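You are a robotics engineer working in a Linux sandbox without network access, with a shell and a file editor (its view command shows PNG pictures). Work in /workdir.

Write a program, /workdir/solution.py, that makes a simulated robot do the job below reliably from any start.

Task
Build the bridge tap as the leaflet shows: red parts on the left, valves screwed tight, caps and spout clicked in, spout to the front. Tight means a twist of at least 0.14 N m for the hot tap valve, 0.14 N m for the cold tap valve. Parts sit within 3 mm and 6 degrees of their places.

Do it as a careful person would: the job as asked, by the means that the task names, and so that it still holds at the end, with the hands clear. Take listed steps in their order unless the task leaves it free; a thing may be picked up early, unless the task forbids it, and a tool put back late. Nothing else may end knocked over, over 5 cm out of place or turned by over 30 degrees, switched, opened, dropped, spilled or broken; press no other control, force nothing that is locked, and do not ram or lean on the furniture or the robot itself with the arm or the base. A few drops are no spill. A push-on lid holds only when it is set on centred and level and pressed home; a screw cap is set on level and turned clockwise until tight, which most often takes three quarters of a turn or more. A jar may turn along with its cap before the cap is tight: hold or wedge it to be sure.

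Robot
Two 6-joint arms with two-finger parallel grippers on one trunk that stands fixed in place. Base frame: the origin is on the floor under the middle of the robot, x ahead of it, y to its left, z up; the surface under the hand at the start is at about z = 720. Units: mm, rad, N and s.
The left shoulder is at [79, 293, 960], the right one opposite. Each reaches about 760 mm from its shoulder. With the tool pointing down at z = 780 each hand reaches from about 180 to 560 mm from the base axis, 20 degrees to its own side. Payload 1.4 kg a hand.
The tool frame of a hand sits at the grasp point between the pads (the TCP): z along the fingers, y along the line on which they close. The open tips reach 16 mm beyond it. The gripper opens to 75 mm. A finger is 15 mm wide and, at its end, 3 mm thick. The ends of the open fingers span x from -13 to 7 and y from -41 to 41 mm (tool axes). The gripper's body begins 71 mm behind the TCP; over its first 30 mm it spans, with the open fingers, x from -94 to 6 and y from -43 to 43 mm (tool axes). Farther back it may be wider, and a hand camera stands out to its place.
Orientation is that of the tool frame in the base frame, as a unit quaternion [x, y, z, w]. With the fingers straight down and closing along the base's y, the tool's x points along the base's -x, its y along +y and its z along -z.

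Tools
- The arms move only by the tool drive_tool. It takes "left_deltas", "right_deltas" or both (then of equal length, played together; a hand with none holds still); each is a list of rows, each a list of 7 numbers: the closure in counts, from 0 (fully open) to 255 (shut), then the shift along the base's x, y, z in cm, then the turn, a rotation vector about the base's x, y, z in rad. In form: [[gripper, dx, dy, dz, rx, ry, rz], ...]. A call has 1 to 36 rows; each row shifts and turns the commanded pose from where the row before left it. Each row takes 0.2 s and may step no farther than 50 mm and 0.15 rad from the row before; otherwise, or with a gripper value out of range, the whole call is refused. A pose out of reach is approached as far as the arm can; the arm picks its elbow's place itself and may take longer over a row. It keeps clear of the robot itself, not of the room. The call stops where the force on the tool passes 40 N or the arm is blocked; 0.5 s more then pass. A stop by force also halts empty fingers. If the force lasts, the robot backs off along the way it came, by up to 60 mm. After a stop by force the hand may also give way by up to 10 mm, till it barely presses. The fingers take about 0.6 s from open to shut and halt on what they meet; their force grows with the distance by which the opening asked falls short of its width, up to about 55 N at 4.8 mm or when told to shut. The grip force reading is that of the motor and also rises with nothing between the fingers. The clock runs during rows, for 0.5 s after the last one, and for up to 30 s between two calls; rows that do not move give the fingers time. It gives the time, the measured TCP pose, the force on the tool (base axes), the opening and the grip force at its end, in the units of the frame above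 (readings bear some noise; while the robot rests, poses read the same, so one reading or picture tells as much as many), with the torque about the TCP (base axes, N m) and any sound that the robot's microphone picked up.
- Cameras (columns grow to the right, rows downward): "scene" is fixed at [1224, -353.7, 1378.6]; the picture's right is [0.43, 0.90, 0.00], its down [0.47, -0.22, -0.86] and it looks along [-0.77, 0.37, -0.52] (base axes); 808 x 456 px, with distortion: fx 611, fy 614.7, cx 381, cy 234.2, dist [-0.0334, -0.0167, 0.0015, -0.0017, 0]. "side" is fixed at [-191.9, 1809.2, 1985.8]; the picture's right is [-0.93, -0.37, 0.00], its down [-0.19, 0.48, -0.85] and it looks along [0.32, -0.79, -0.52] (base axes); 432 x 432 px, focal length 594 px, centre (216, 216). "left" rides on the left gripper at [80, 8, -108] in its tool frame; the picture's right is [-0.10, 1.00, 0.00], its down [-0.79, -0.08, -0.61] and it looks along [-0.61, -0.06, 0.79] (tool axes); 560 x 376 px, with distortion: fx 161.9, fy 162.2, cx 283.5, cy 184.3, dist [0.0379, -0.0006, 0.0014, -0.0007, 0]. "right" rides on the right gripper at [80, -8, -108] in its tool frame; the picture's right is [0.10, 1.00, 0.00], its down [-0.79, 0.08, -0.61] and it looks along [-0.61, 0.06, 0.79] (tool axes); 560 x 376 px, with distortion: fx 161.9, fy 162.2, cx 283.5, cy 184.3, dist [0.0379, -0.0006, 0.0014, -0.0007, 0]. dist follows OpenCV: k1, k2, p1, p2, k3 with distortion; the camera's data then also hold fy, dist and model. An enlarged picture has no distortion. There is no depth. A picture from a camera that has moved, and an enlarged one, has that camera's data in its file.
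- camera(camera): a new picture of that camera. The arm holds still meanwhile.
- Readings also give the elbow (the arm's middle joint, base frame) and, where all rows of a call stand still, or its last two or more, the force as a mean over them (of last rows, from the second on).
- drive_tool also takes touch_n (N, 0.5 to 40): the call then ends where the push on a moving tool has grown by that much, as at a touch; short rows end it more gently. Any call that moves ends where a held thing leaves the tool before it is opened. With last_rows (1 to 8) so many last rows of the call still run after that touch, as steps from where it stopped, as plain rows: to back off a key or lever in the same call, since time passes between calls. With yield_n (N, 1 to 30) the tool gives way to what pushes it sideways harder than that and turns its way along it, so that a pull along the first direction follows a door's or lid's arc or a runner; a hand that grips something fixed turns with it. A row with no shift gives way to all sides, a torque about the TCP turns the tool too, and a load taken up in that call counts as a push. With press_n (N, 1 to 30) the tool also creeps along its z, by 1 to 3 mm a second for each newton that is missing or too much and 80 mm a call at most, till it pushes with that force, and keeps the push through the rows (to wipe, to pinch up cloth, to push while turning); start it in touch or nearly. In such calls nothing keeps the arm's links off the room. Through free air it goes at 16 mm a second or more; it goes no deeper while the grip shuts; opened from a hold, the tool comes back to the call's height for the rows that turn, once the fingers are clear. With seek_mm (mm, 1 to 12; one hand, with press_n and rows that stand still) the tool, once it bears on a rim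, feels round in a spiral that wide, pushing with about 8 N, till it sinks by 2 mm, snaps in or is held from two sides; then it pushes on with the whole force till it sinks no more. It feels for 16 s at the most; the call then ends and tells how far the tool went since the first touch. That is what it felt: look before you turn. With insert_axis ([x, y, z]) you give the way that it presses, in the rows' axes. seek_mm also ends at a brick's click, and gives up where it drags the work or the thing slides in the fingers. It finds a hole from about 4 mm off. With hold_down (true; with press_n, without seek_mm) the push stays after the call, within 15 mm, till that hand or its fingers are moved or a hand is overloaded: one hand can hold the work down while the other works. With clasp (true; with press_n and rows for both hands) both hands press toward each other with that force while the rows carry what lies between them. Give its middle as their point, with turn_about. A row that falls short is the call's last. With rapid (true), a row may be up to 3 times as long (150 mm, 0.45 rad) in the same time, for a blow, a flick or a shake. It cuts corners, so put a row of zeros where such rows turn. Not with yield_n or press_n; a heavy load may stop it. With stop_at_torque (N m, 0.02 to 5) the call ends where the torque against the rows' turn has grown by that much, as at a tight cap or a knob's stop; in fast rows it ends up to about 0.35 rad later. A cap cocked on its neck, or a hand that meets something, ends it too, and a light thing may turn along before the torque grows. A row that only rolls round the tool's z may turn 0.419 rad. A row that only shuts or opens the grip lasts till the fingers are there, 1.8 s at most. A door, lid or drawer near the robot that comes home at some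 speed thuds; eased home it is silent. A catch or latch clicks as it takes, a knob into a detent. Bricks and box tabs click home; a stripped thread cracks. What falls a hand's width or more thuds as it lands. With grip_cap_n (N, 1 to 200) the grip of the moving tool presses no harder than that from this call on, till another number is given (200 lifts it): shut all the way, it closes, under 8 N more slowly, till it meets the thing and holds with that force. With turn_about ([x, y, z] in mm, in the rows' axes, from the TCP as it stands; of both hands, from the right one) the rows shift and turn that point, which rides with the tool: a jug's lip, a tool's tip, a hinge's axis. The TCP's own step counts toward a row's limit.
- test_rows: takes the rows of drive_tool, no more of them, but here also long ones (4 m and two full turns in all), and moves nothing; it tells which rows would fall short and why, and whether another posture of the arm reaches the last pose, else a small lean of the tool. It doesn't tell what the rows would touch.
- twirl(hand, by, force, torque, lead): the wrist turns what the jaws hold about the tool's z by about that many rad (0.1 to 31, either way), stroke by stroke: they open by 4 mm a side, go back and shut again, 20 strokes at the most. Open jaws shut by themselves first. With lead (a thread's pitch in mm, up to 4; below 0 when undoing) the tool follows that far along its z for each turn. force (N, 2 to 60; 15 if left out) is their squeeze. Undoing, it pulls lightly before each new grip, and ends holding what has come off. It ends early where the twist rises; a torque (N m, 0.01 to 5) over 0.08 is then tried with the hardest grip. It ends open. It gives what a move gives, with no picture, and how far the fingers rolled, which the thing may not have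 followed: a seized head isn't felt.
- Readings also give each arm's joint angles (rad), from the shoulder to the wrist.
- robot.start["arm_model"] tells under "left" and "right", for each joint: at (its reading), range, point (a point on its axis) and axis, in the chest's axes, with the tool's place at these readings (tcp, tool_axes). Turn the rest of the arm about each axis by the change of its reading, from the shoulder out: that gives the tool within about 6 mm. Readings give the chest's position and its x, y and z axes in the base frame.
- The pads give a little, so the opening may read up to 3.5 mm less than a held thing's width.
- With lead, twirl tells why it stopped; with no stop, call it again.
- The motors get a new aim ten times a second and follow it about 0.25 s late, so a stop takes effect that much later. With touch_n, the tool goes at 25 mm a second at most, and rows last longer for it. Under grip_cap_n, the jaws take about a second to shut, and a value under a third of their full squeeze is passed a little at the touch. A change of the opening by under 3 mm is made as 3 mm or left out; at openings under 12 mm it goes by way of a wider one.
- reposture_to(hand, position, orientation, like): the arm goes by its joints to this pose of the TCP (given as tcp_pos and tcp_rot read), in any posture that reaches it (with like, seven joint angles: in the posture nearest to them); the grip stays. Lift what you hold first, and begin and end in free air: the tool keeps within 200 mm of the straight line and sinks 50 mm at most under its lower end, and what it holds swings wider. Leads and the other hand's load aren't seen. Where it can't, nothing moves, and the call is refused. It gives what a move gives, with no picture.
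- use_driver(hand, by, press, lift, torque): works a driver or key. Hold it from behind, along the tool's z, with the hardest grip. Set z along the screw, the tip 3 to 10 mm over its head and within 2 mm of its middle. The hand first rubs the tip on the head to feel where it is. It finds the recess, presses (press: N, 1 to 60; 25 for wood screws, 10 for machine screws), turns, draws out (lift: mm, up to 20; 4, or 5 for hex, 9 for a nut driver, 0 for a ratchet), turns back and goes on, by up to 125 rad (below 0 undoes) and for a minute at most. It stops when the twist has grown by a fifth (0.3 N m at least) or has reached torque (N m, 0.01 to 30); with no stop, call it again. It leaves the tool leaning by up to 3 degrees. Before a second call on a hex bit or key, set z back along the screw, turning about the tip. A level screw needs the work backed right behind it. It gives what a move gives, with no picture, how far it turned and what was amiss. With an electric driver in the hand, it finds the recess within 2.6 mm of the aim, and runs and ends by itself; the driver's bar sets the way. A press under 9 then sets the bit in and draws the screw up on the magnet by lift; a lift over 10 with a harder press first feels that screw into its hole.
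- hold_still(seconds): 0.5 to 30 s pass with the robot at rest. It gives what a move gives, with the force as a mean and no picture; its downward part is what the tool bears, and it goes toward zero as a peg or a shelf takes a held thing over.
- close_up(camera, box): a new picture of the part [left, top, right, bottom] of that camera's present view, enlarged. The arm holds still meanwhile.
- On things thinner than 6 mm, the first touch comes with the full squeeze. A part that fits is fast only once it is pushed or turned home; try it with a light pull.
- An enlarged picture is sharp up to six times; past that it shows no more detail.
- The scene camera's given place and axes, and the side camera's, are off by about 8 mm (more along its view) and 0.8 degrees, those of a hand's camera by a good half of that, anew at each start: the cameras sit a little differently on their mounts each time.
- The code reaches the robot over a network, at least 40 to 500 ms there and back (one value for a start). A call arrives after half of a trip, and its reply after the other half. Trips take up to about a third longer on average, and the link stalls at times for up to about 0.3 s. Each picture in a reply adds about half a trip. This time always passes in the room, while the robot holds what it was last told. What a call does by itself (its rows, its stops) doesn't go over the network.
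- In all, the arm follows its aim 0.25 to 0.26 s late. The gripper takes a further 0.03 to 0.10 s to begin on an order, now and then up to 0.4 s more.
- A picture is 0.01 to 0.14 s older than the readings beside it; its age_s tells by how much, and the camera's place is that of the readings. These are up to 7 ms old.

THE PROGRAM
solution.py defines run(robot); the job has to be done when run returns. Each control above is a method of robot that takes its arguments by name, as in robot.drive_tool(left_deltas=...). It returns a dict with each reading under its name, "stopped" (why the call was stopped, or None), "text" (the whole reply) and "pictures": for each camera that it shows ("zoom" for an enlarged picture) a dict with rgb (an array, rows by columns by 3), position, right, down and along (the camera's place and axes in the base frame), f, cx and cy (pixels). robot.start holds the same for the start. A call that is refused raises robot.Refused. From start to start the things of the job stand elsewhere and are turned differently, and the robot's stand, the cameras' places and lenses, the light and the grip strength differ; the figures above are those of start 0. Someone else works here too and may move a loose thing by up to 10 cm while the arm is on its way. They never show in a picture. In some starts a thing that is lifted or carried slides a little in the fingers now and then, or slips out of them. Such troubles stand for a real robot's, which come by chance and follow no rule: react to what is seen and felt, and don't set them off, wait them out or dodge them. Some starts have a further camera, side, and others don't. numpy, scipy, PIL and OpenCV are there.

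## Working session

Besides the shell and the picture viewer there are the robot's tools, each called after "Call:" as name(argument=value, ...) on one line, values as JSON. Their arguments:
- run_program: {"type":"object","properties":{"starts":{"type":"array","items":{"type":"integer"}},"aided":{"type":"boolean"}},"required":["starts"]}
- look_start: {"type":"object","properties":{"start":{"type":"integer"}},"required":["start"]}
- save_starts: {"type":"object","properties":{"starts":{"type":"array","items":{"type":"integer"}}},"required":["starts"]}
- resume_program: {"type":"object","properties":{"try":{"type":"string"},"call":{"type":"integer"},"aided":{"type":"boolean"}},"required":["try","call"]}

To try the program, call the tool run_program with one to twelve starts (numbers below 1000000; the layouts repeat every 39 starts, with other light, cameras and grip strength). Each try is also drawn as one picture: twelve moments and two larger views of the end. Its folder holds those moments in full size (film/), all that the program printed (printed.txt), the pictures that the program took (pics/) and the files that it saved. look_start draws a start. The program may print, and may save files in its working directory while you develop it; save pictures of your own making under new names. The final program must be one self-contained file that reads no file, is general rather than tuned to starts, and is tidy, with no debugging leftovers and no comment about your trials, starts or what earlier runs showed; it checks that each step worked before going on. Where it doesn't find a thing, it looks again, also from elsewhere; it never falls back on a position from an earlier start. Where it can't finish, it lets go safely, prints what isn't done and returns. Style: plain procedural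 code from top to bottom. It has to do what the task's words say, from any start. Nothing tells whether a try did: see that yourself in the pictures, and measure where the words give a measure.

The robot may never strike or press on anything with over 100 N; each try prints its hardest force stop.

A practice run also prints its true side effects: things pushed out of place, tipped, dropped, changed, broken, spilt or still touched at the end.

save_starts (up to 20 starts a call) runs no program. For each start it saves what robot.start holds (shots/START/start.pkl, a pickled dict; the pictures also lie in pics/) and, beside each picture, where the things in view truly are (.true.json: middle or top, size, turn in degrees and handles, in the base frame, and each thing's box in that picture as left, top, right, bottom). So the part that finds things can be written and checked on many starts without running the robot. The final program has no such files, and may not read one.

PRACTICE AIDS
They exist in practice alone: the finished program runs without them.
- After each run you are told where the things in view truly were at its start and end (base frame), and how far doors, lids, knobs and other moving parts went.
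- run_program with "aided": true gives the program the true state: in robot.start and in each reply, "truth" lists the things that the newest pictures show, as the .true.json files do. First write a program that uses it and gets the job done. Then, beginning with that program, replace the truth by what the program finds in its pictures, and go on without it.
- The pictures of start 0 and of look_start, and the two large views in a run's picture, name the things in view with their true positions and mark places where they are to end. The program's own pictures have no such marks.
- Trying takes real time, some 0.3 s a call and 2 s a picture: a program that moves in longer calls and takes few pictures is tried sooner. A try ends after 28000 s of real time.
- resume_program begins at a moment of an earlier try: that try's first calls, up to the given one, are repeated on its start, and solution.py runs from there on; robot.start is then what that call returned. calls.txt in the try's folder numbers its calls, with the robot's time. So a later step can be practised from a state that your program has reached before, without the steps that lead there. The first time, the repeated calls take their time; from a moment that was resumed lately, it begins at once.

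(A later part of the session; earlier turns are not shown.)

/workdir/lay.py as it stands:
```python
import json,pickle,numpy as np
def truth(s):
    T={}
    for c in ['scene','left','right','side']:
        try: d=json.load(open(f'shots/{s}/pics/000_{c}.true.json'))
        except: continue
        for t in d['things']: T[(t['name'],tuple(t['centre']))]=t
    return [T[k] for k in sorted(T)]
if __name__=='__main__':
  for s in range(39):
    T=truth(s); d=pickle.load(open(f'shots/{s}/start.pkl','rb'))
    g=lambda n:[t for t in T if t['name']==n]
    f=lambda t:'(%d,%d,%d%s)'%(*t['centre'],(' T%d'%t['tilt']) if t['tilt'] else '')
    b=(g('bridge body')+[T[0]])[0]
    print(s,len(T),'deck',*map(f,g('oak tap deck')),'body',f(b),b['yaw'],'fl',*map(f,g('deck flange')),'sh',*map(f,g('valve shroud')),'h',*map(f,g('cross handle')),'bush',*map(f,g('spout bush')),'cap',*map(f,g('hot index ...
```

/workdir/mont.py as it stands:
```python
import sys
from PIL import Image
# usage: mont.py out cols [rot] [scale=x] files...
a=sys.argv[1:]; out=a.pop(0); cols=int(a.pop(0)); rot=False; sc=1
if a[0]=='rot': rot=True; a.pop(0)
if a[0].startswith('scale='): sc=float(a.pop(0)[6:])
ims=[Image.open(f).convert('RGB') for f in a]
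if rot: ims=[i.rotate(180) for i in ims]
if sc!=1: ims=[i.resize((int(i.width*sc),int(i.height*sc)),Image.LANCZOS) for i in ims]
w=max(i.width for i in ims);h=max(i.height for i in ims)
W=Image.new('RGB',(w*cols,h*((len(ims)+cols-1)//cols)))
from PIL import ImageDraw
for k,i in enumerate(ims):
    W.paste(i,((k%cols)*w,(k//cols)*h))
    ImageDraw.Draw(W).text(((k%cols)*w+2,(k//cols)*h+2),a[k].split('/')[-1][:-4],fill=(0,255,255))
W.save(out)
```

Call:
run_program(starts=[4], aided=true)

```text
start 4: the program ran to its end; ended at 5 s after 8 calls; force stops 0; side effects: none; picture: runs/006_start4/film.png
truly, at the start (base frame, mm): deck flange middle [481.0, 218.0, 744.0], turned -115.0 degrees; deck flange middle [332.0, 313.0, 726.0], turned 52.0 degrees; bridge body middle [428.0, -25.0, 777.0], turned -114.0 degrees; valve shroud middle [575.0, -185.0, 750.0], turned -90.0 degrees; cross handle middle [342.0, -200.0, 728.0], turned 74.0 degrees; valve shroud middle [575.0, -255.0, 750.0], turned -90.0 degrees; cross handle middle [496.0, -333.0, 746.0], turned 1.0 degrees; spout bush middle [353.0, 148.0, 737.0], turned 41.0 degrees; hot tap valve middle [655.0, -185.0, 774.0], turned -90.0 degrees; hot index cap middle [420.0, -185.0, 744.0], turned -90.0 degrees; cold tap valve middle [655.0, -250.0, 774.0], turned -90.0 degrees; cold index cap middle [419.0, -259.0, 744.0], turned 36.0 degrees; swan neck spout middle [611.0, 287.0, 760.0], turned 110.0 degrees; oak tap deck middle [560.0, 10.0, 770.0], turned -90.0 degrees; tap kit board middle [540.0, 10.0, 740.0], turned -90.0 degrees
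truly, at the end (base frame, mm): deck flange middle [481.0, 218.0, 744.0], turned -115.0 degrees; deck flange middle [332.0, 313.0, 726.0], turned 52.0 degrees; bridge body middle [428.0, -25.0, 777.0], turned -114.0 degrees; valve shroud middle [575.0, -185.0, 750.0], turned -90.0 degrees; cross handle middle [342.0, -200.0, 728.0], turned 74.0 degrees; valve shroud middle [575.0, -255.0, 750.0], turned -90.0 degrees; cross handle middle [496.0, -333.0, 746.0], turned 1.0 degrees; spout bush middle [353.0, 148.0, 737.0], turned 41.0 degrees; hot tap valve middle [655.0, -185.0, 774.0], turned -90.0 degrees; hot index cap middle [420.0, -185.0, 744.0], turned -90.0 degrees; cold tap valve middle [655.0, -250.0, 774.0], turned -90.0 degrees; cold index cap middle [419.0, -259.0, 744.0], turned 36.0 degrees; swan neck spout middle [611.0, 287.0, 760.0], turned 110.0 degrees; oak tap deck middle [560.0, 10.0, 770.0], turned -90.0 degrees; tap kit board middle [540.0, 10.0, 740.0], turned -90.0 degrees; bridge tap leaflet middle [855.0, 143.0, 853.0], turned -92.0 degrees
```

```bash
cd /workdir; d=$(ls -d runs/* | tail -1); python3 mont.py pics/a.png 2 rot scale=1.4 $d/pics/*zoom.png
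```

```text
(no output)
```

View /workdir/pics/a.png

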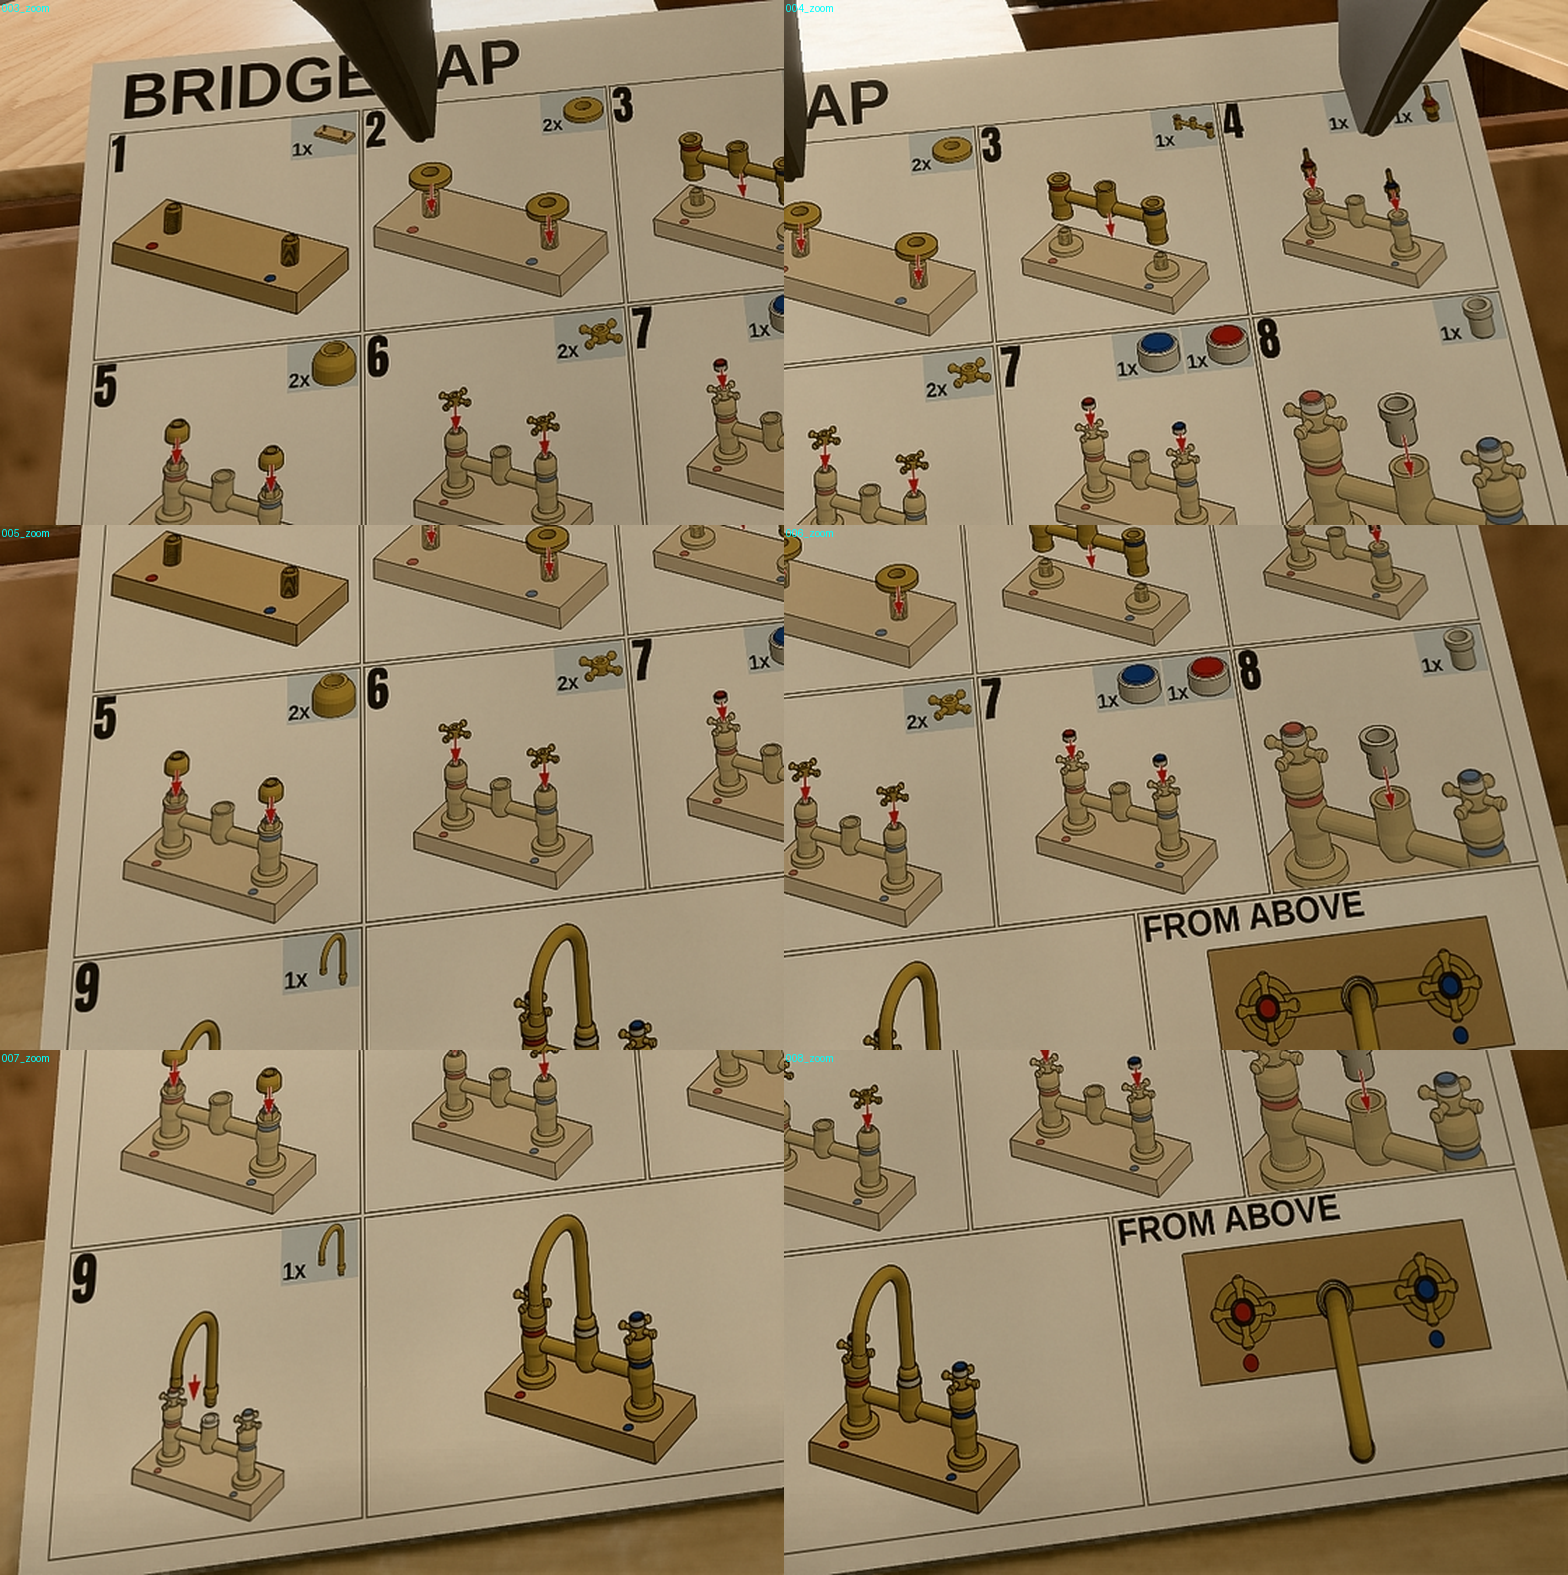

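```bash
cd /workdir; mkdir -p dev; cat > dev/kin.py <<'E'
import numpy as np, pickle
from scipy.spatial.transform import Rotation as Rot
def rotv(v): return Rot.from_rotvec(v).as_matrix()
def logr(R): return Rot.from_matrix(R).as_rotvec()
J=[0,1,3,4,5,6]
def fk(m,q,frames=False):
    R=np.eye(3);t=np.array([0,0,960.]);P=[];A=[]
    for k,j in enumerate(J):
        p=R@m['point'][j]+t; a=R@m['axis'][j]; a=a/np.linalg.norm(a)
        P.append(p);A.append(a)
        D=rotv(a*(q[k]-m['at'][j])); R=D@R; t=D@(t-p)+p
    p=R@m['tcp']+t; T=R@np.array(m['tool_axes']).T
    return (p,T,np.array(P),np.array(A)) if frames else (p,T)
def ik(m,p,T,q0=None,n=60):
    q=np.array([m['at'][j] for j in J]) if q0 is None else np.array(q0)
    lim=np.array([m['range'][j] for j in J])
    for i in range(n):
        pp,TT,P,A=fk(m,q,True)
        e=np.r_[p-pp,200*logr(T@TT.T)]
        if np.linalg.norm(e)<.05: break
        Jm=np.vstack([np.cross(A,pp-P).T,200*A.T])
        d=Jm.T@np.linalg.solve(Jm@Jm.T+25*np.eye(6),e)
        q=np.clip(q+d*min(1,.4/np.abs(d).max()),lim[:,0],lim[:,1])
    return q,np.linalg.norm(e)
def tool(az,pitch):
    return rotv([0,0,az])@rotv([0,-pitch,0])@np.diag([-1.,1,-1])
E
cat > dev/t1.py <<'E'
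from kin import *
d=pickle.load(open('../shots/0/start.pkl','rb'))
m=d['arm_model']['right']
for z in (745,780,860,920,1000):
  out=[]
  for th in (0,15,30,40,45,50,60,75,90):
    best=0
    for r in range(400,800,5):
        q,e=ik(m,np.array([60+r,-300,z]),tool(0,np.radians(th)),[0,.8,1.2,.5,1.57,0])
        if e<1 and q[2]>0.35: best=r
    out.append((th,best))
  print(z,out)
print('flipped')
for z in (780,900):
  for th in (15,30,45,60,75):
    out=[]
    for az in (50,60,70,80,90):
      best=0
      for r in range(450,760,10):
        q,e=ik(m,np.array([60+r,-300,z]),tool(np.radians(az)+np.pi,-np.radians(th)),[0,.8,1.2,.5,1.57,2.0*-1])
        if e>1: q,e=ik(m,np.array([60+r,-300,z]),tool(np.radians(az)+np.pi,-np.radians(th)),[0,.8,1.2,.5,1.57,2.0])
        if e<1 and q[2]>0.35: best=r
      out.append((az,best))
    print(z,th,out)
q,e=ik(m,np.array([60+660,-300,780]),tool(0,np.radians(50)),[0,.8,1.2,.5,1.57,0]);print(q,e,fk(m,q,True)[2])
print(fk(m,[0,0,np.pi/2,np.pi/2,np.pi/2,0],True))
E
cd dev; time python3 t1.py
```

```text
745 [(0, 490), (15, 550), (30, 615), (40, 655), (45, 670), (50, 690), (60, 715), (75, 740), (90, 745)]
780 [(0, 485), (15, 550), (30, 615), (40, 655), (45, 670), (50, 690), (60, 720), (75, 750), (90, 755)]
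860 [(0, 470), (15, 530), (30, 600), (40, 640), (45, 660), (50, 680), (60, 715), (75, 755), (90, 770)]
920 [(0, 440), (15, 510), (30, 580), (40, 625), (45, 645), (50, 665), (60, 705), (75, 750), (90, 775)]
1000 [(0, 0), (15, 465), (30, 540), (40, 590), (45, 610), (50, 635), (60, 680), (75, 735), (90, 765)]
flipped
780 15 [(50, 0), (60, 570), (70, 560), (80, 540), (90, 520)]
780 30 [(50, 0), (60, 590), (70, 570), (80, 540), (90, 510)]
780 45 [(50, 0), (60, 610), (70, 570), (80, 530), (90, 490)]
780 60 [(50, 0), (60, 620), (70, 570), (80, 510), (90, 450)]
780 75 [(50, 0), (60, 450), (70, 570), (80, 460), (90, 0)]
900 15 [(50, 0), (60, 550), (70, 530), (80, 510), (90, 490)]
900 30 [(50, 0), (60, 580), (70, 550), (80, 520), (90, 480)]
900 45 [(50, 0), (60, 600), (70, 560), (80, 520), (90, 460)]
900 60 [(50, 0), (60, 620), (70, 570), (80, 500), (90, 0)]
900 75 [(50, 0), (60, 450), (70, 580), (80, 0), (90, 0)]
[ 3.60746009e-05  1.20823029e+00  9.48538526e-01  1.12227099e-01
  1.57066017e+00 -2.47821492e-05] 0.0006568411969935499 [[  60.         -300.          919.1       ]
 [  80.01906006 -299.91494462  960.        ]
 [ 326.84837657 -299.98244727 1053.66495584]
 [ 564.16833659 -300.01191149  968.13615537]
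 [ 646.22393352 -299.9440772   950.87103415]
 [ 647.89141713 -299.99972127  897.86465338]]
(array([ 281.0766421 , -300.02231811, 1043.67513611]), array([[-1.00000673e+00,  5.61485627e-05,  5.34633483e-05],
       [ 7.73207929e-05,  9.99969381e-01, -1.26208027e-04],
       [-8.69645783e-05, -1.20912706e-04, -9.99987216e-01]]), array([[  60.        , -300.        ,  919.1       ],
       [  80.01906311, -299.9156668 ,  960.        ],
       [  79.98737428, -299.97910856, 1224.0034753 ],
       [ 325.01462851, -300.01753878, 1283.98333197],
       [ 364.53812312, -299.95043083, 1210.02997593],
       [ 325.00711496, -300.00878441, 1174.67808788]]), array([[ 0.00000000e+00,  0.00000000e+00,  1.00000000e+00],
       [ 5.25200805e-05,  9.99999999e-01,  0.00000000e+00],
       [ 5.25200805e-05,  9.99999999e-01,  1.32380262e-18],
       [ 5.25200805e-05,  9.99999999e-01,  2.67799691e-18],
       [-9.99999996e-01,  5.25200804e-05, -7.70917808e-05],
       [ 5.34640313e-05, -1.26209639e-04, -9.99999991e-01]]))
real	0m49.186s
user	0m49.166s
sys	0m0.063s
```

```bash
cd /workdir; cat > solution.py <<'E'
import sys,os,time; sys.path.insert(0,'/workdir/dev')
import numpy as np
from kin import *
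def run(robot):
    print(os.getcwd(),time.time())
    s=robot.start
    m=s['arm_model']['right']
    p=np.array(s['right_tcp_pos']);R=Rot.from_quat(s['right_tcp_rot']).as_matrix()
    cp,cR=p.copy(),R.copy()
    def rep(tag,r):
        p=np.array(r['right_tcp_pos']);R=Rot.from_quat(r['right_tcp_rot']).as_matrix()
        q=np.array(r['right_joint angles'])[J]
        qc,e=ik(m,cp,cR,q)
        print(tag,r['time_s'],'err',(p-cp).round(1),np.degrees(logr(R@cR.T)).round(1),'dq',(1000*(q-qc)).round(0),'F',r['right_contact_force'],r['stopped'],'fk',(fk(m,q)[0]-p).round(1))
    def go(rows,tag):
        nonlocal cp,cR
        for w in rows:
            cp=cp+10*np.array(w[1:4]);cR=rotv(w[4:])@cR
        rep(tag,robot.drive_tool(right_deltas=[[float(x) for x in w] for w in rows]))
    tp=np.array([570,-150,900.]);tR=tool(.3,.7)
    go([[0,*((tp-cp)/150),*(logr(tR@cR.T)/15)]]*15,'go')
    go([[0,0,0,0,0,0,0]]*3,'zero')
    rep('hold',robot.hold_still(seconds=2))
    for ax in range(3):
      for sg in (1,1,1,1,1,-1,-1,-1,-1,-1,-1,-1):
        w=[0]*7;w[1+ax]=.2*sg
        go([w],'ax%d %+d'%(ax,sg))
    print(time.time())
E
```

```text
(no output)
```

Call:
run_program(starts=[0,1], aided=true)

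```text
start 0: the program ran to its end; ended at 43 s after 39 calls; force stops 0; side effects: none; picture: runs/007_start0/film.png
truly, at the start (base frame, mm): deck flange middle [425.0, 275.0, 744.0], turned -90.0 degrees; deck flange middle [337.0, 395.0, 726.0], turned -83.0 degrees; bridge body middle [371.0, 152.0, 769.0], turned 160.0 degrees; valve shroud middle [438.0, 16.0, 750.0], turned 43.0 degrees; cross handle middle [561.0, -174.0, 746.0], turned -54.0 degrees; valve shroud middle [352.0, 29.0, 732.0], turned 148.0 degrees; cross handle middle [475.0, -325.0, 746.0], turned -58.0 degrees; spout bush middle [432.0, 334.0, 755.0], turned 76.0 degrees; hot tap valve middle [655.0, -135.0, 774.0], turned -90.0 degrees; hot index cap middle [436.0, -146.0, 744.0], turned 41.0 degrees; cold tap valve middle [655.0, -200.0, 774.0], turned -90.0 degrees; cold index cap middle [420.0, -195.0, 744.0], turned -90.0 degrees; swan neck spout middle [611.0, 337.0, 760.0], turned 111.0 degrees; oak tap deck middle [560.0, 60.0, 770.0], turned -90.0 degrees; tap kit board middle [540.0, 60.0, 740.0], turned -90.0 degrees
truly, at the end (base frame, mm): deck flange middle [425.0, 275.0, 744.0], turned -90.0 degrees; deck flange middle [337.0, 395.0, 726.0], turned -83.0 degrees; bridge body middle [371.0, 152.0, 769.0], turned 160.0 degrees; valve shroud middle [438.0, 16.0, 750.0], turned 43.0 degrees; cross handle middle [561.0, -174.0, 746.0], turned -54.0 degrees; valve shroud middle [352.0, 29.0, 732.0], turned 148.0 degrees; cross handle middle [475.0, -325.0, 746.0], turned -58.0 degrees; spout bush middle [432.0, 334.0, 755.0], turned 76.0 degrees; hot tap valve middle [655.0, -135.0, 774.0], turned -90.0 degrees; hot index cap middle [436.0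, -146.0, 744.0], turned 41.0 degrees; cold tap valve middle [655.0, -200.0, 774.0], turned -90.0 degrees; cold index cap middle [420.0, -195.0, 744.0], turned -90.0 degrees; swan neck spout middle [611.0, 337.0, 760.0], turned 111.0 degrees; oak tap deck middle [560.0, 60.0, 770.0], turned -90.0 degrees; tap kit board middle [540.0, 60.0, 740.0], turned -90.0 degrees; blue t-shirt middle [745.0, -447.0, 752.0], its own corners (two of the hem, then the upper outer ends) [[750.0, -526.0, 721.0], [741.0, -454.0, 721.0], [844.0, -398.0, 721.0], [669.0, -502.0, 721.0]], the middle of its top edge [768.0, -363.0, 725.0], 20% lying open
[2.3, -0.4, -1.1] None fk [0.4 0.3 0.5]
ax1 -1 25.3 err [-2.  -2.2 -7.1] [-0.4  1.5  0.4] dq [ -5.  16. -11.  19.  -9.  -7.] F [0.8, -0.4, -0.3] None fk [0.5 0.1 0.5]
ax1 -1 26.3 err [-1.9 -0.6 -7. ] [-0.2  1.4  0.3] dq [ -2.  18. -12.  20.  -6.  -4.] F [2.6, 1.0, -0.2] None fk [ 0.  -0.2 -0.4]
ax1 -1 27.3 err [-1.5  0.2 -7. ] [-0.3  1.4  0.3] dq [  0.  21. -16.  21.  -3.  -1.] F [1.8, 0.5, 0.1] None fk [-0.1 -0.  -0.4]
ax1 -1 28.2 err [-1.1  1.3 -6.9] [-0.3  1.4  0.2] dq [  2.  21. -19.  23.  -1.   2.] F [3.1, 2.1, -0.4] None fk [-0.  -0.1  0.6]
ax1 -1 29.2 err [-1.1  3.  -6.8] [-0.3  1.4  0.2] dq [  5.  23. -23.  24.   0.   4.] F [4.8, 0.6, 0.9] None fk [ 0.2 -0.6  0.5]
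ax1 -1 30.1 err [-1.1  3.8 -7.1] [-0.3  1.4  0.1] dq [  8.  25. -24.  25.   3.   7.] F [5.3, 2.8, 0.4] None fk [-0.2 -0.   0. ]
ax1 -1 31.2 err [-0.3  2.5 -7.4] [-0.3  1.5 -0.3] dq [  5.  27. -26.  26.   6.  10.] F [4.1, 2.7, 0.7] None fk [-0.2 -0.3 -0. ]
ax2 +1 32.2 err [-0.3  2.1 -9.3] [-0.3  1.5 -0.3] dq [  5.  29. -22.  19.   6.   8.] F [4.1, 1.8, 0.6] None fk [-0.2 -0.  -0.1]
ax2 +1 33.1 err [ -0.3   2.1 -11.2] [-0.3  1.5 -0.3] dq [  5.  32. -17.  12.   6.   8.] F [3.8, 1.2, 0.0] None fk [-0.2 -0.  -0.2]
ax2 +1 34.1 err [ -0.4   1.9 -13.1] [-0.3  1.5 -0.3] dq [  5.  33. -12.   5.   6.   8.] F [4.0, 1.6, 0.2] None fk [-0.   0.2  0.2]
ax2 +1 35.2 err [ -0.4   1.8 -14.9] [-0.3  1.5 -0.3] dq [ 5. 35. -7. -2.  6.  8.] F [4.1, 2.5, -1.1] None fk [-0.   0.3 -0. ]
ax2 +1 36.2 err [ -0.3   1.7 -16.7] [-0.3  1.5 -0.3] dq [ 5. 37. -2. -9.  6.  8.] F [2.3, 1.4, -1.3] None fk [-0.1  0.4 -0.2]
ax2 -1 37.1 err [ -0.3   1.7 -14.6] [-0.3  1.5 -0.3] dq [ 5. 35. -7. -2.  6.  8.] F [1.4, 1.2, -1.4] None fk [-0.1  0.4 -0.3]
ax2 -1 38.1 err [ -0.3   1.8 -12.6] [-0.4  1.5 -0.4] dq [  5.  33. -12.   5.   6.   8.] F [3.7, 1.9, -1.9] None fk [-0.1  0.3 -0.3]
ax2 -1 39.0 err [ -0.3   1.7 -10.6] [-0.4  1.5 -0.4] dq [  5.  31. -17.  12.   6.   8.] F [4.4, 1.4, -0.6] None fk [-0.1  0.4 -0.3]
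ax2 -1 40.0 err [-0.3  1.7 -8.6] [-0.4  1.5 -0.4] dq [  5.  28. -22.  19.   6.   8.] F [4.2, 2.6, 0.3] None fk [-0.1  0.4 -0.3]
ax2 -1 40.9 err [-1.   1.4 -7.7] [-0.4  1.6 -0.3] dq [  5.  26. -22.  24.   6.   8.] F [5.0, 1.1, 1.6] None fk [-0.1  0.5 -0.4]
ax2 -1 41.9 err [-1.1  1.3 -6.5] [-0.3  1.5 -0.5] dq [  3.  24. -22.  26.   6.   8.] F [4.9, 1.9, 0.7] None fk [-0.  -0.5 -0.8]
ax2 -1 42.8 err [-1.6  1.1 -6.6] [-0.3  1.5 -0.5] dq [  3.  22. -20.  26.   6.   8.] F [4.9, 0.4, 0.2] None fk [-0.  -0.4 -0.4]
1798531828.5230992

start 1: the program ran to its end; ended at 45 s after 39 calls; force stops 0; side effects: none; picture: runs/007_start1/film.png
truly, at the start (base frame, mm): deck flange middle [323.0, 248.0, 726.0], turned -129.0 degrees; deck flange middle [363.0, 374.0, 738.0], turned 133.0 degrees; bridge body middle [330.0, 5.0, 769.0], turned 179.0 degrees; valve shroud middle [335.0, -83.0, 732.0], turned -18.0 degrees; cross handle middle [334.0, 113.0, 728.0], turned -100.0 degrees; valve shroud middle [507.0, -203.0, 750.0], turned -96.0 degrees; cross handle middle [453.0, -297.0, 746.0], turned 63.0 degrees; spout bush middle [419.0, 229.0, 755.0], turned 77.0 degrees; hot tap valve middle [655.0, -135.0, 774.0], turned -90.0 degrees; hot index cap middle [400.0, -151.0, 744.0], turned -141.0 degrees; cold tap valve middle [655.0, -200.0, 774.0], turned -90.0 degrees; cold index cap middle [420.0, -195.0, 744.0], turned -90.0 degrees; swan neck spout middle [611.0, 337.0, 760.0], turned 111.0 degrees; oak tap deck middle [560.0, 60.0, 770.0], turned -90.0 degrees; tap kit board middle [540.0, 60.0, 740.0], turned -90.0 degrees
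truly, at the end (base frame, mm): deck flange middle [323.0, 248.0, 726.0], turned -129.0 degrees; deck flange middle [363.0, 374.0, 738.0], turned 133.0 degrees; bridge body middle [330.0, 5.0, 769.0], turned 179.0 degrees; valve shroud middle [335.0, -83.0, 732.0], turned -18.0 degrees; cross handle middle [334.0, 113.0, 728.0], turned -100.0 degrees; valve shroud middle [507.0, -203.0, 750.0], turned -96.0 degrees; cross handle middle [453.0, -297.0, 746.0], turned 63.0 degrees; spout bush middle [419.0, 229.0, 755.0], turned 77.0 degrees; hot tap valve middle [655.0, -135.0, 774.0], turned -90.0 degrees; hot index cap middle [400.0, -151.0, 744.0], turned -141.0 degrees; cold tap valve middle [655.0, -200.0, 774.0], turned -90.0 degrees; cold index cap middle [420.0, -195.0, 744.0], turned -90.0 degrees; swan neck spout middle [611.0, 337.0, 760.0], turned 111.0 degrees; oak tap deck middle [560.0, 60.0, 770.0], turned -90.0 degrees; tap kit board middle [540.0, 60.0, 740.0], turned -90.0 degrees; blue t-shirt middle [745.0, -447.0, 752.0], its own corners (two of the hem, then the upper outer ends) [[750.0, -526.0, 721.0], [741.0, -454.0, 721.0], [844.0, -398.0, 721.0], [669.0, -502.0, 721.0]], the middle of its top edge [768.0, -363.0, 725.0], 20% lying open
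  8.  -4. -10.] F [1.2, -1.2, -1.0] None fk [ 0.1  0.1 -0.2]
ax1 -1 26.2 err [-1.8 -3.2 -7. ] [-0.5  1.1  0.2] dq [-5. 13. -1. 10. -4. -7.] F [1.2, -0.1, 0.4] None fk [ 0.   0.2 -0.3]
ax1 -1 27.2 err [-1.7 -1.7 -6.9] [-0.5  1.1  0.1] dq [-2. 13. -5. 11. -1. -4.] F [3.4, -0.4, 0.2] None fk [0.2 0.2 0.6]
ax1 -1 28.2 err [-1.1 -1.  -6.9] [-0.5  1.1 -0.1] dq [-2. 15. -8. 12.  2. -1.] F [2.5, 0.8, 0.0] None fk [ 0.2 -0.5  0.6]
ax1 -1 29.2 err [-1.1  0.4 -7. ] [-0.5  1.1 -0.2] dq [  3.  18. -12.  14.   4.   0.] F [3.4, 0.4, 0.5] None fk [ 0.2 -0.   0.7]
ax1 -1 30.2 err [-1.1  2.2 -6.9] [-0.4  1.2 -0. ] dq [  5.  20. -14.  15.   5.   4.] F [4.5, 1.7, 1.1] None fk [ 0.2 -0.6  0.3]
ax1 -1 31.2 err [-0.7  3.  -6.7] [-0.4  1.2 -0.1] dq [  8.  22. -18.  16.   8.   7.] F [5.1, 2.0, 0.7] None fk [-0.1  0.1  0.1]
ax1 -1 32.3 err [-1.7  3.1 -8.4] [-0.5  1.4 -0.3] dq [ 10.  24. -15.  17.  11.  10.] F [4.8, 2.1, -0.6] None fk [-0.4  0.5 -0.4]
ax2 +1 33.3 err [ -1.7   2.9 -10.3] [-0.5  1.4 -0.3] dq [  8.  26. -10.  10.  11.  10.] F [5.2, 2.1, 0.3] None fk [-0.1 -0.3 -0.5]
ax2 +1 34.3 err [ -1.7   2.8 -12.2] [-0.5  1.4 -0.3] dq [ 8. 28. -5.  3. 11. 10.] F [4.1, 2.6, -0.3] None fk [-0.1 -0.2 -0.6]
ax2 +1 35.4 err [ -1.8   2.7 -14.1] [-0.5  1.3 -0.4] dq [ 8. 28. -0. -4. 11. 10.] F [5.1, 1.1, -0.9] None fk [ 0.1 -0.1  0.3]
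ax2 +1 36.4 err [ -1.7   2.6 -15.9] [-0.5  1.3 -0.4] dq [  8.  30.   5. -11.  11.  10.] F [2.2, 1.0, -1.8] None fk [0.  0.  0.1]
ax2 +1 37.4 err [ -1.6   2.5 -17.7] [-0.5  1.3 -0.4] dq [  8.  32.  10. -18.  11.  10.] F [2.5, 0.7, -2.5] None fk [-0.1  0.1 -0.1]
ax2 -1 38.4 err [ -1.6   2.4 -15.6] [-0.5  1.3 -0.4] dq [  8.  30.   5. -11.  11.  10.] F [2.6, 2.0, -1.1] None fk [-0.1  0.2 -0.2]
ax2 -1 39.5 err [ -1.5   2.3 -13.6] [-0.5  1.3 -0.4] dq [ 8. 28. -0. -4. 11. 10.] F [2.0, 0.4, -1.6] None fk [-0.2  0.3 -0.2]
ax2 -1 40.5 err [ -1.4   2.1 -11.3] [-0.5  1.3 -0.4] dq [ 6. 24. -5.  3. 11. 10.] F [3.2, 1.6, -1.5] None fk [ 0.1 -0.4  0.5]
ax2 -1 41.5 err [-1.4  2.1 -9.3] [-0.4  1.2 -0.4] dq [  6.  22. -10.  10.  11.  10.] F [4.6, 0.7, -0.7] None fk [ 0.1 -0.4  0.5]
ax2 -1 42.5 err [-1.5  2.  -7.3] [-0.4  1.2 -0.4] dq [  6.  20. -14.  17.  11.  10.] F [4.8, 2.0, 1.1] None fk [-0.  -0.4  0.2]
ax2 -1 43.5 err [-1.8  1.8 -6.2] [-0.4  1.2 -0.4] dq [  6.  18. -15.  19.  11.  10.] F [5.1, 1.8, -0.1] None fk [ 0.2 -0.2  0.2]
ax2 -1 44.5 err [-1.   2.1 -4.4] [-0.4  1.  -0.4] dq [  6.  15. -16.  19.  11.  10.] F [4.1, 1.3, 0.7] None fk [ 0.  -0.4  0.2]
1798531829.1614256
```

```bash
cd /workdir
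cut -c1-125 runs/007_start0/printed.txt | head -24; ls -la --time-style=full-iso runs/007_start0 runs/007_start1 | head -20
```

```text
/workdir/runs/007_start0 1798531781.001067
go 3.6 err [-12.   -4.4  -1. ] [-0.2  1.9  0.6] dq [ -6. -27.  30.  27. -15. -11.] F [-5.4, -0.9, 0.1] None fk [ 0.2 -0.   0.
zero 5.0 err [-8.9 -4.3  0.5] [-0.2  1.1  0.4] dq [ -5. -25.  27.  18.  -8.  -9.] F [-5.6, -1.8, 0.0] None fk [-0.2  0.1  0.1
hold 7.7 err [-8.6 -4.   0.8] [-0.2  1.1  0.4] dq [ -5. -25.  25.  18.  -8.  -9.] F [-5.1, -2.0, -1.7] None fk [ 0.1 -0.1  0.
ax0 +1 8.8 err [-8.2 -3.3  2.9] [-0.2  0.7  0.4] dq [ -4. -28.  28.  14.  -7.  -8.] F [-6.8, -1.8, -0.6] None fk [-0.1 -0.2 -
ax0 +1 9.8 err [-5.4 -2.1  4.6] [0.1 0.2 0.4] dq [ -2. -25.  20.   9.  -7.  -7.] F [-6.4, -2.3, -1.2] None fk [-0.1  0.   0.2
ax0 +1 10.8 err [-6.  -2.1  3.7] [0.1 0.2 0.4] dq [ -2. -26.  26.   4.  -6.  -6.] F [-6.5, -2.0, -1.5] None fk [-0.2 -0.1 -0.
ax0 +1 11.8 err [-4.4 -1.8  5.3] [ 0.1 -0.1  0.4] dq [ -1. -27.  23.  -0.  -5.  -5.] F [-6.2, -2.0, -0.4] None fk [-0.2  0.6 
ax0 +1 12.8 err [-3.5 -0.8  5.1] [ 0.2 -0.4  0.3] dq [ -2. -25.  23.  -5.  -4.  -4.] F [-5.9, -2.0, -0.4] None fk [ 0.1 -0.6 
ax0 -1 13.7 err [-1.5 -0.3  5.3] [ 0.3 -0.5  0.4] dq [ -1. -17.  10.  -0.  -5.  -5.] F [-4.4, -2.1, -0.2] None fk [-0.1 -0.1 
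ax0 -1 14.7 err [ 0.3 -0.2  5.6] [ 0.3 -0.5  0.4] dq [ -2. -10.  -3.   4.  -6.  -6.] F [-3.7, -0.1, -0.9] None fk [ 0.3 -0.1 
ax0 -1 15.6 err [2.2 0.2 5.7] [ 0.3 -0.5  0.4] dq [ -2.  -2. -14.   9.  -7.  -7.] F [0.6, -0.1, 0.1] None fk [ 0.  -0.1 -0.3]
ax0 -1 16.6 err [4.  0.3 5.7] [ 0.3 -0.5  0.4] dq [ -4.   5. -26.  14.  -7.  -8.] F [2.5, 0.6, 1.9] None fk [ 0.2 -0.2 -0.3]
ax0 -1 17.5 err [ 2.4 -0.7  0.7] [0.  0.3 0.4] dq [ -5.  12. -24.  18.  -8.  -9.] F [4.4, 0.0, 1.0] None fk [ 0.1 -0.2 -0.4]
ax0 -1 18.5 err [ 0.3 -1.5 -4.6] [-0.3  1.2  0.4] dq [ -6.  18. -20.  23.  -9. -10.] F [4.2, 0.3, 1.0] None fk [ 0.  -0.6  0.
ax0 -1 19.4 err [ 0.7 -2.  -6.8] [-0.4  1.5  0.4] dq [ -7.  25. -25.  26. -10. -10.] F [5.1, 1.7, -0.4] None fk [-0.1 -0.6 -0
ax1 +1 20.4 err [ 0.3 -3.4 -7. ] [-0.3  1.4  0.3] dq [ -8.  23. -21.  23. -10. -10.] F [4.7, 0.6, 0.2] None fk [0.2 0.6 0.4]
ax1 +1 21.4 err [-0.1 -3.8 -7.1] [-0.3  1.4  0.3] dq [-11.  21. -18.  21. -10. -10.] F [4.2, 0.6, 0.6] None fk [ 0.5 -0.7  0.
ax1 +1 22.4 err [-1.  -4.1 -7.1] [-0.3  1.4  0.3] dq [ -9.  18. -14.  20. -10.  -9.] F [1.9, 0.5, -0.4] None fk [0.6 0.4 0.5]
ax1 +1 23.4 err [-1.1 -4.1 -7. ] [-0.3  1.4  0.3] dq [-10.  16. -11.  19. -11. -11.] F [2.8, 0.3, 0.0] None fk [ 0.4 -0.4  0.
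ax1 +1 24.3 err [-1.9 -4.4 -7.1] [-0.4  1.5  0.4] dq [ -9.  14.  -7.  17. -11. -11.] F [2.3, -0.4, -1.1] None fk [0.4 0.3 0.5
ax1 -1 25.3 err [-2.  -2.2 -7.1] [-0.4  1.5  0.4] dq [ -5.  16. -11.  19.  -9.  -7.] F [0.8, -0.4, -0.3] None fk [0.5 0.1 0.5
ax1 -1 26.3 err [-1.9 -0.6 -7. ] [-0.2  1.4  0.3] dq [ -2.  18. -12.  20.  -6.  -4.] F [2.6, 1.0, -0.2] None fk [ 0.  -0.2 -0
ax1 -1 27.3 err [-1.5  0.2 -7. ] [-0.3  1.4  0.3] dq [  0.  21. -16.  21.  -3.  -1.] F [1.8, 0.5, 0.1] None fk [-0.1 -0.  -0.
runs/007_start0:
total 1304
drwxr-xr-x 4 agent agent    4096 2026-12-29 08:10:36.042159729 +0000 .
drwxr-xr-x 8 agent agent    4096 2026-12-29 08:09:40.390157695 +0000 ..
-rw-r--r-- 1 agent agent     805 1970-01-01 00:00:00.000000000 +0000 calls.txt
drwxr-xr-x 2 agent agent    4096 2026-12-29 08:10:36.034159729 +0000 film
-rw-r--r-- 1 agent agent 1302505 1970-01-01 00:00:00.000000000 +0000 film.png
drwxr-xr-x 2 agent agent    4096 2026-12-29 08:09:40.721962596 +0000 pics
-rw-r--r-- 1 agent agent    5062 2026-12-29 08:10:28.519543757 +0000 printed.txt
-rw-r--r-- 1 agent agent    1224 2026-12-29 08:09:40.394151376 +0000 solution.py

runs/007_start1:
total 1264
drwxr-xr-x 4 agent agent    4096 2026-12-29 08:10:36.982159764 +0000 .
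drwxr-xr-x 8 agent agent    4096 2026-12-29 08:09:40.390157695 +0000 ..
-rw-r--r-- 1 agent agent     805 1970-01-01 00:00:00.000000000 +0000 calls.txt
drwxr-xr-x 2 agent agent    4096 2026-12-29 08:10:36.974159763 +0000 film
-rw-r--r-- 1 agent agent 1258808 1970-01-01 00:00:00.000000000 +0000 film.png
drwxr-xr-x 2 agent agent    4096 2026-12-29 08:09:38.822850759 +0000 pics
-rw-r--r-- 1 agent agent    5023 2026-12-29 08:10:29.158159478 +0000 printed.txt
```

```bash
cd /workdir; cat > dev/base0.py <<'E'
import numpy as np, cv2, pickle
from scipy.spatial.transform import Rotation
UP=np.array([0,0,1.])
JOINTS=[0,1,3,4,5,6]
ARM={}; G={}
LOG=[]
def rot(v): return cv2.Rodrigues(np.array(v,float))[0]
def rotvec(R): return Rotation.from_matrix(R).as_rotvec()
def unit(v): return v/np.linalg.norm(v)
def tool(az,pitch): return rot([0,0,az])@rot([0,-pitch,0])@np.diag([-1.,1,-1])
def fk(a,q):
    R=np.eye(3);t=a['chest'].copy();P=np.empty((6,3));A=np.empty((6,3))
    for k in range(6):
        P[k]=R@a['point'][k]+t;A[k]=R@a['axis'][k]
        D=rot(A[k]*(q[k]-a['at'][k]));R=D@R;t=D@(t-P[k])+P[k]
    p=R@a['tcp']+t
    return p,R@a['axes'],np.vstack([np.cross(A,p-P).T,A.T])
W6=np.array([1,1,1,200,200,200.])
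def ik(a,p,R,q):
    for i in range(40):
        pp,RR,J=fk(a,q)
        e=np.r_[p-pp,rotvec(R@RR.T)]*W6
        if e@e<1e-4: break
        J=J*W6[:,None]
        d=J.T@np.linalg.solve(J@J.T+4*np.eye(6),e)
        q=np.clip(q+d*min(1,.4/np.abs(d).max()),a['range'][:,0],a['range'][:,1])
    return q,np.linalg.norm(e)
def absorb(r):
    for h,a in ARM.items():
        if h+'_tcp_pos' in r:
            a['p']=np.array(r[h+'_tcp_pos']);a['R']=Rotation.from_quat(r[h+'_tcp_rot']).as_matrix()
            a['q']=np.array(r[h+'_joint angles'])[JOINTS];a['gap']=r[h+'_finger_gap']
            a['F']=np.r_[r[h+'_contact_force'],r[h+'_torque']]
    if 'truth' in r: G['truth']=r['truth']
    return r
def setup(robot):
    G['robot']=robot;s=robot.start
    m0=s.get('arm_model') or pickle.load(open('/workdir/shots/0/start.pkl','rb'))['arm_model']
    for h in('left','right'):
        m=m0[h];g=lambda k:np.array(m[k],float)[JOINTS]
        u,_,v=np.linalg.svd(np.array(m['tool_axes']).T)
        ARM[h]=dict(name=h,at=g('at'),range=g('range'),point=g('point'),axis=np.array([unit(x) for x in g('axis')]),tcp=np.array(m['tcp']),axes=u@v,chest=np.array([0,0,960.]),grip=0)
    absorb(s)
    for a in ARM.values(): a['cp'],a['cR']=a['p'].copy(),a['R'].copy()
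def send(a,poses,grip=None,**o):
    if grip is not None:a['grip']=grip
    rows=[]
    for p,R in poses:
        d=p-a['cp'];w=rotvec(R@a['cR'].T)
        n=int(max(np.linalg.norm(d)/45,np.linalg.norm(w)/.14))+1
        rows+=[[a['grip'],*map(float,d/n/10),*map(float,w/n)]]*n
        a['cp'],a['cR']=p,R
    for i in range(0,len(rows),36):
        r=absorb(G['robot'].drive_tool(**{a['name']+'_deltas':rows[i:i+36]},**o))
    LOG.append(dict(h=a['name'],t=r['time_s'],cp=a['cp'],cR=a['cR'],p=a['p'],R=a['R'],q=a['q'],F=a['F'],gap=a['gap'],stop=r['stopped']))
    return r
def proj(p,P):
    d=np.array(P,float)-p['position']
    x,y,z=d@p['right'],d@p['down'],d@p['along']
    x/=z;y/=z
    k=p.get('dist',np.zeros(5)); r2=x*x+y*y
    s=1+k[0]*r2+k[1]*r2*r2
    return p['cx']+p['f']*x*s,p['cy']+p.get('fy',p['f'])*y*s,z
def zoom(cam,pic,P,size,name):
    u,v,z=proj(pic,P);H,W=pic['rgb'].shape[:2]
    h=max(H/6,min(H,size*pic['f']/z));w=h*W/H
    x=float(np.clip(u-w/2,0,W-w));y=float(np.clip(v-h/2,0,H-h))
    r=G['robot'].close_up(camera=cam,box=[int(x),int(y),int(x+w),int(y+h)])
    z=r['pictures']['zoom']
    cv2.imwrite(name+'.png',z['rgb'][:,:,::-1])
    pickle.dump((z,r.get('truth'),{h:(a['p'],a['R'],a['q']) for h,a in ARM.items()}),open(name+'.pkl','wb'))
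    return z
E
cat > solution.py <<'E'
import sys; sys.path.insert(0,'/workdir/dev')
from base0 import *
def run(robot):
    setup(robot)
    T={(t['name'],tuple(t['centre'])):t for t in robot.start['truth']}
    n=0
    for a in ARM.values():
        zoom('scene',robot.start['pictures']['scene'],a['p']+[-30,0,70],300,'z_hand_'+a['name'])
    for (name,c),t in T.items():
        if not any(k in name for k in('flange','body','valve','handle','bush','cap','spout','oak')): continue
        c=np.array(c);h='left' if c[1]>0 else 'right';a=ARM[h]
        sh=np.array([60,300 if h=='left' else -300])
        az=np.arctan2(*(c[:2]-sh)[::-1]); d=np.array([np.cos(az),np.sin(az),0])
        big=max(t['size'])
        for k,(el,th) in enumerate(((1.35,0.0),(.55,.7))):
            if k==0 and np.linalg.norm(c[:2]-sh)>500: el=.9;th=.3
            dist=230 if big<100 else 270
            if k==1 and np.linalg.norm(c[:2]-sh)<400: el=.9;th=.3
            R=tool(az,th)
            cam=c+dist*(-d*np.cos(el)+UP*np.sin(el))
            p=cam-R@[80,0,-108]
            p[2]=max(p[2],850)
            send(a,[(p,R)])
            pic=robot.camera(camera=h)['pictures'][h]
            zoom(h,pic,c,big*1.3,'z_%02d_%s_%d'%(n,name.replace(' ','_'),k))
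        send(a,[(np.array([300,sh[1],950.]),tool(0,0))])
        n+=1
    pickle.dump(LOG,open('log.pkl','wb'))
E
```

```text
(no output)
```

Call:
run_program(starts=[8,14,26], aided=true)

```text
start 8: the program ran to its end; ended at 93 s after 100 calls; force stops 0; side effects: none; picture: runs/008_start8/film.png
truly, at the start (base frame, mm): deck flange middle [432.0, 131.0, 744.0], turned 59.0 degrees; deck flange middle [431.0, 342.0, 744.0], turned -146.0 degrees; bridge body middle [373.0, -60.0, 769.0], turned -1.0 degrees; valve shroud middle [355.0, -1.0, 732.0], turned 129.0 degrees; cross handle middle [368.0, -129.0, 743.0], turned 95.0 degrees; valve shroud middle [318.0, -208.0, 732.0], turned 159.0 degrees; cross handle middle [439.0, -362.0, 746.0], turned 162.0 degrees; spout bush middle [321.0, 129.0, 737.0], turned -170.0 degrees; hot tap valve middle [655.0, -185.0, 774.0], turned -90.0 degrees; hot index cap middle [433.0, -197.0, 744.0], turned -68.0 degrees; cold tap valve middle [655.0, -250.0, 774.0], turned -90.0 degrees; cold index cap middle [422.0, -261.0, 744.0], turned 93.0 degrees; swan neck spout middle [611.0, 287.0, 760.0], turned 111.0 degrees; oak tap deck middle [560.0, 10.0, 770.0], turned -90.0 degrees; tap kit board middle [540.0, 10.0, 740.0], turned -90.0 degrees
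truly, at the end (base frame, mm): deck flange middle [432.0, 131.0, 744.0], turned 59.0 degrees; deck flange middle [431.0, 342.0, 744.0], turned -146.0 degrees; bridge body middle [373.0, -60.0, 769.0], turned -1.0 degrees; valve shroud middle [355.0, -1.0, 732.0], turned 129.0 degrees; cross handle middle [368.0, -129.0, 743.0], turned 95.0 degrees; valve shroud middle [318.0, -208.0, 732.0], turned 159.0 degrees; cross handle middle [439.0, -362.0, 746.0], turned 162.0 degrees; spout bush middle [321.0, 129.0, 737.0], turned -170.0 degrees; hot tap valve middle [655.0, -185.0, 774.0], turned -90.0 degrees; hot index cap middle [433.0, -197.0, 744.0], turned -68.0 degrees; cold tap valve middle [655.0, -250.0, 774.0], turned -90.0 degrees; cold index cap middle [422.0, -261.0, 744.0], turned 93.0 degrees; swan neck spout middle [611.0, 287.0, 760.0], turned 111.0 degrees; oak tap deck middle [560.0, 10.0, 770.0], turned -90.0 degrees; tap kit board middle [540.0, 10.0, 740.0], turned -90.0 degrees

start 14: the program ran to its end; ended at 120 s after 100 calls; force stops 0; side effects: none; picture: runs/008_start14/film.png
truly, at the start (base frame, mm): deck flange middle [415.0, 273.0, 744.0], turned -137.0 degrees; deck flange middle [414.0, 495.0, 744.0], turned -120.0 degrees; bridge body middle [428.0, 110.0, 777.0], turned -90.0 degrees; valve shroud middle [592.0, -163.0, 750.0], turned 159.0 degrees; cross handle middle [355.0, -119.0, 735.0], turned 81.0 degrees; valve shroud middle [495.0, -157.0, 750.0], turned 86.0 degrees; cross handle middle [427.0, -269.0, 746.0], turned 82.0 degrees; spout bush middle [264.0, 122.0, 734.0], turned -102.0 degrees; hot tap valve middle [655.0, -85.0, 774.0], turned -90.0 degrees; hot index cap middle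 [437.0, -71.0, 744.0], turned 165.0 degrees; cold tap valve middle [655.0, -150.0, 774.0], turned -90.0 degrees; cold index cap middle [420.0, -145.0, 744.0], turned -90.0 degrees; swan neck spout middle [611.0, 387.0, 760.0], turned 110.0 degrees; oak tap deck middle [560.0, 110.0, 770.0], turned -90.0 degrees; tap kit board middle [540.0, 110.0, 740.0], turned -90.0 degrees
truly, at the end (base frame, mm): deck flange middle [415.0, 273.0, 744.0], turned -137.0 degrees; deck flange middle [414.0, 495.0, 744.0], turned -120.0 degrees; bridge body middle [428.0, 110.0, 777.0], turned -90.0 degrees; valve shroud middle [592.0, -163.0, 750.0], turned 159.0 degrees; cross handle middle [355.0, -119.0, 735.0], turned 81.0 degrees; valve shroud middle [495.0, -157.0, 750.0], turned 86.0 degrees; cross handle middle [427.0, -269.0, 746.0], turned 82.0 degrees; spout bush middle [264.0, 122.0, 734.0], turned -102.0 degrees; hot tap valve middle [655.0, -85.0, 774.0], turned -90.0 degrees; hot index cap middle [437.0, -71.0, 744.0], turned 165.0 degrees; cold tap valve middle [655.0, -150.0, 774.0], turned -90.0 degrees; cold index cap middle [420.0, -145.0, 744.0], turned -90.0 degrees; swan neck spout middle [611.0, 387.0, 760.0], turned 110.0 degrees; oak tap deck middle [560.0, 110.0, 770.0], turned -90.0 degrees; tap kit board middle [540.0, 110.0, 740.0], turned -90.0 degrees

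start 26: the program ran to its end; ended at 95 s after 100 calls; force stops 0; side effects: none; picture: runs/008_start26/film.png
truly, at the start (base frame, mm): deck flange middle [425.0, 266.0, 726.0], turned 7.0 degrees; deck flange middle [557.0, 321.0, 744.0], turned -141.0 degrees; bridge body middle [389.0, 9.0, 738.0], turned -72.0 degrees; valve shroud middle [426.0, -142.0, 732.0], turned -156.0 degrees; cross handle middle [546.0, -86.0, 746.0], turned -102.0 degrees; valve shroud middle [454.0, -222.0, 732.0], turned -126.0 degrees; cross handle middle [523.0, -359.0, 746.0], turned 127.0 degrees; spout bush middle [493.0, 171.0, 755.0], turned -139.0 degrees; hot tap valve middle [755.0, -185.0, 774.0], turned -90.0 degrees; hot index cap middle [520.0, -185.0, 744.0], turned -90.0 degrees; cold tap valve middle [755.0, -250.0, 774.0], turned -90.0 degrees; cold index cap middle [520.0, -245.0, 744.0], turned -90.0 degrees; swan neck spout middle [711.0, 287.0, 760.0], turned 111.0 degrees; tap kit board middle [640.0, 10.0, 740.0], turned -90.0 degrees; oak tap deck middle [660.0, 10.0, 770.0], turned -90.0 degrees
truly, at the end (base frame, mm): deck flange middle [425.0, 266.0, 726.0], turned 7.0 degrees; deck flange middle [557.0, 321.0, 744.0], turned -141.0 degrees; bridge body middle [389.0, 9.0, 738.0], turned -72.0 degrees; valve shroud middle [426.0, -142.0, 732.0], turned -156.0 degrees; cross handle middle [546.0, -86.0, 746.0], turned -102.0 degrees; valve shroud middle [454.0, -222.0, 732.0], turned -126.0 degrees; cross handle middle [523.0, -359.0, 746.0], turned 127.0 degrees; spout bush middle [493.0, 171.0, 755.0], turned -139.0 degrees; hot tap valve middle [755.0, -185.0, 774.0], turned -90.0 degrees; hot index cap middle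 [520.0, -185.0, 744.0], turned -90.0 degrees; cold tap valve middle [755.0, -250.0, 774.0], turned -90.0 degrees; cold index cap middle [525.0, -245.0, 744.0], turned -91.0 degrees; swan neck spout middle [711.0, 287.0, 760.0], turned 111.0 degrees
```

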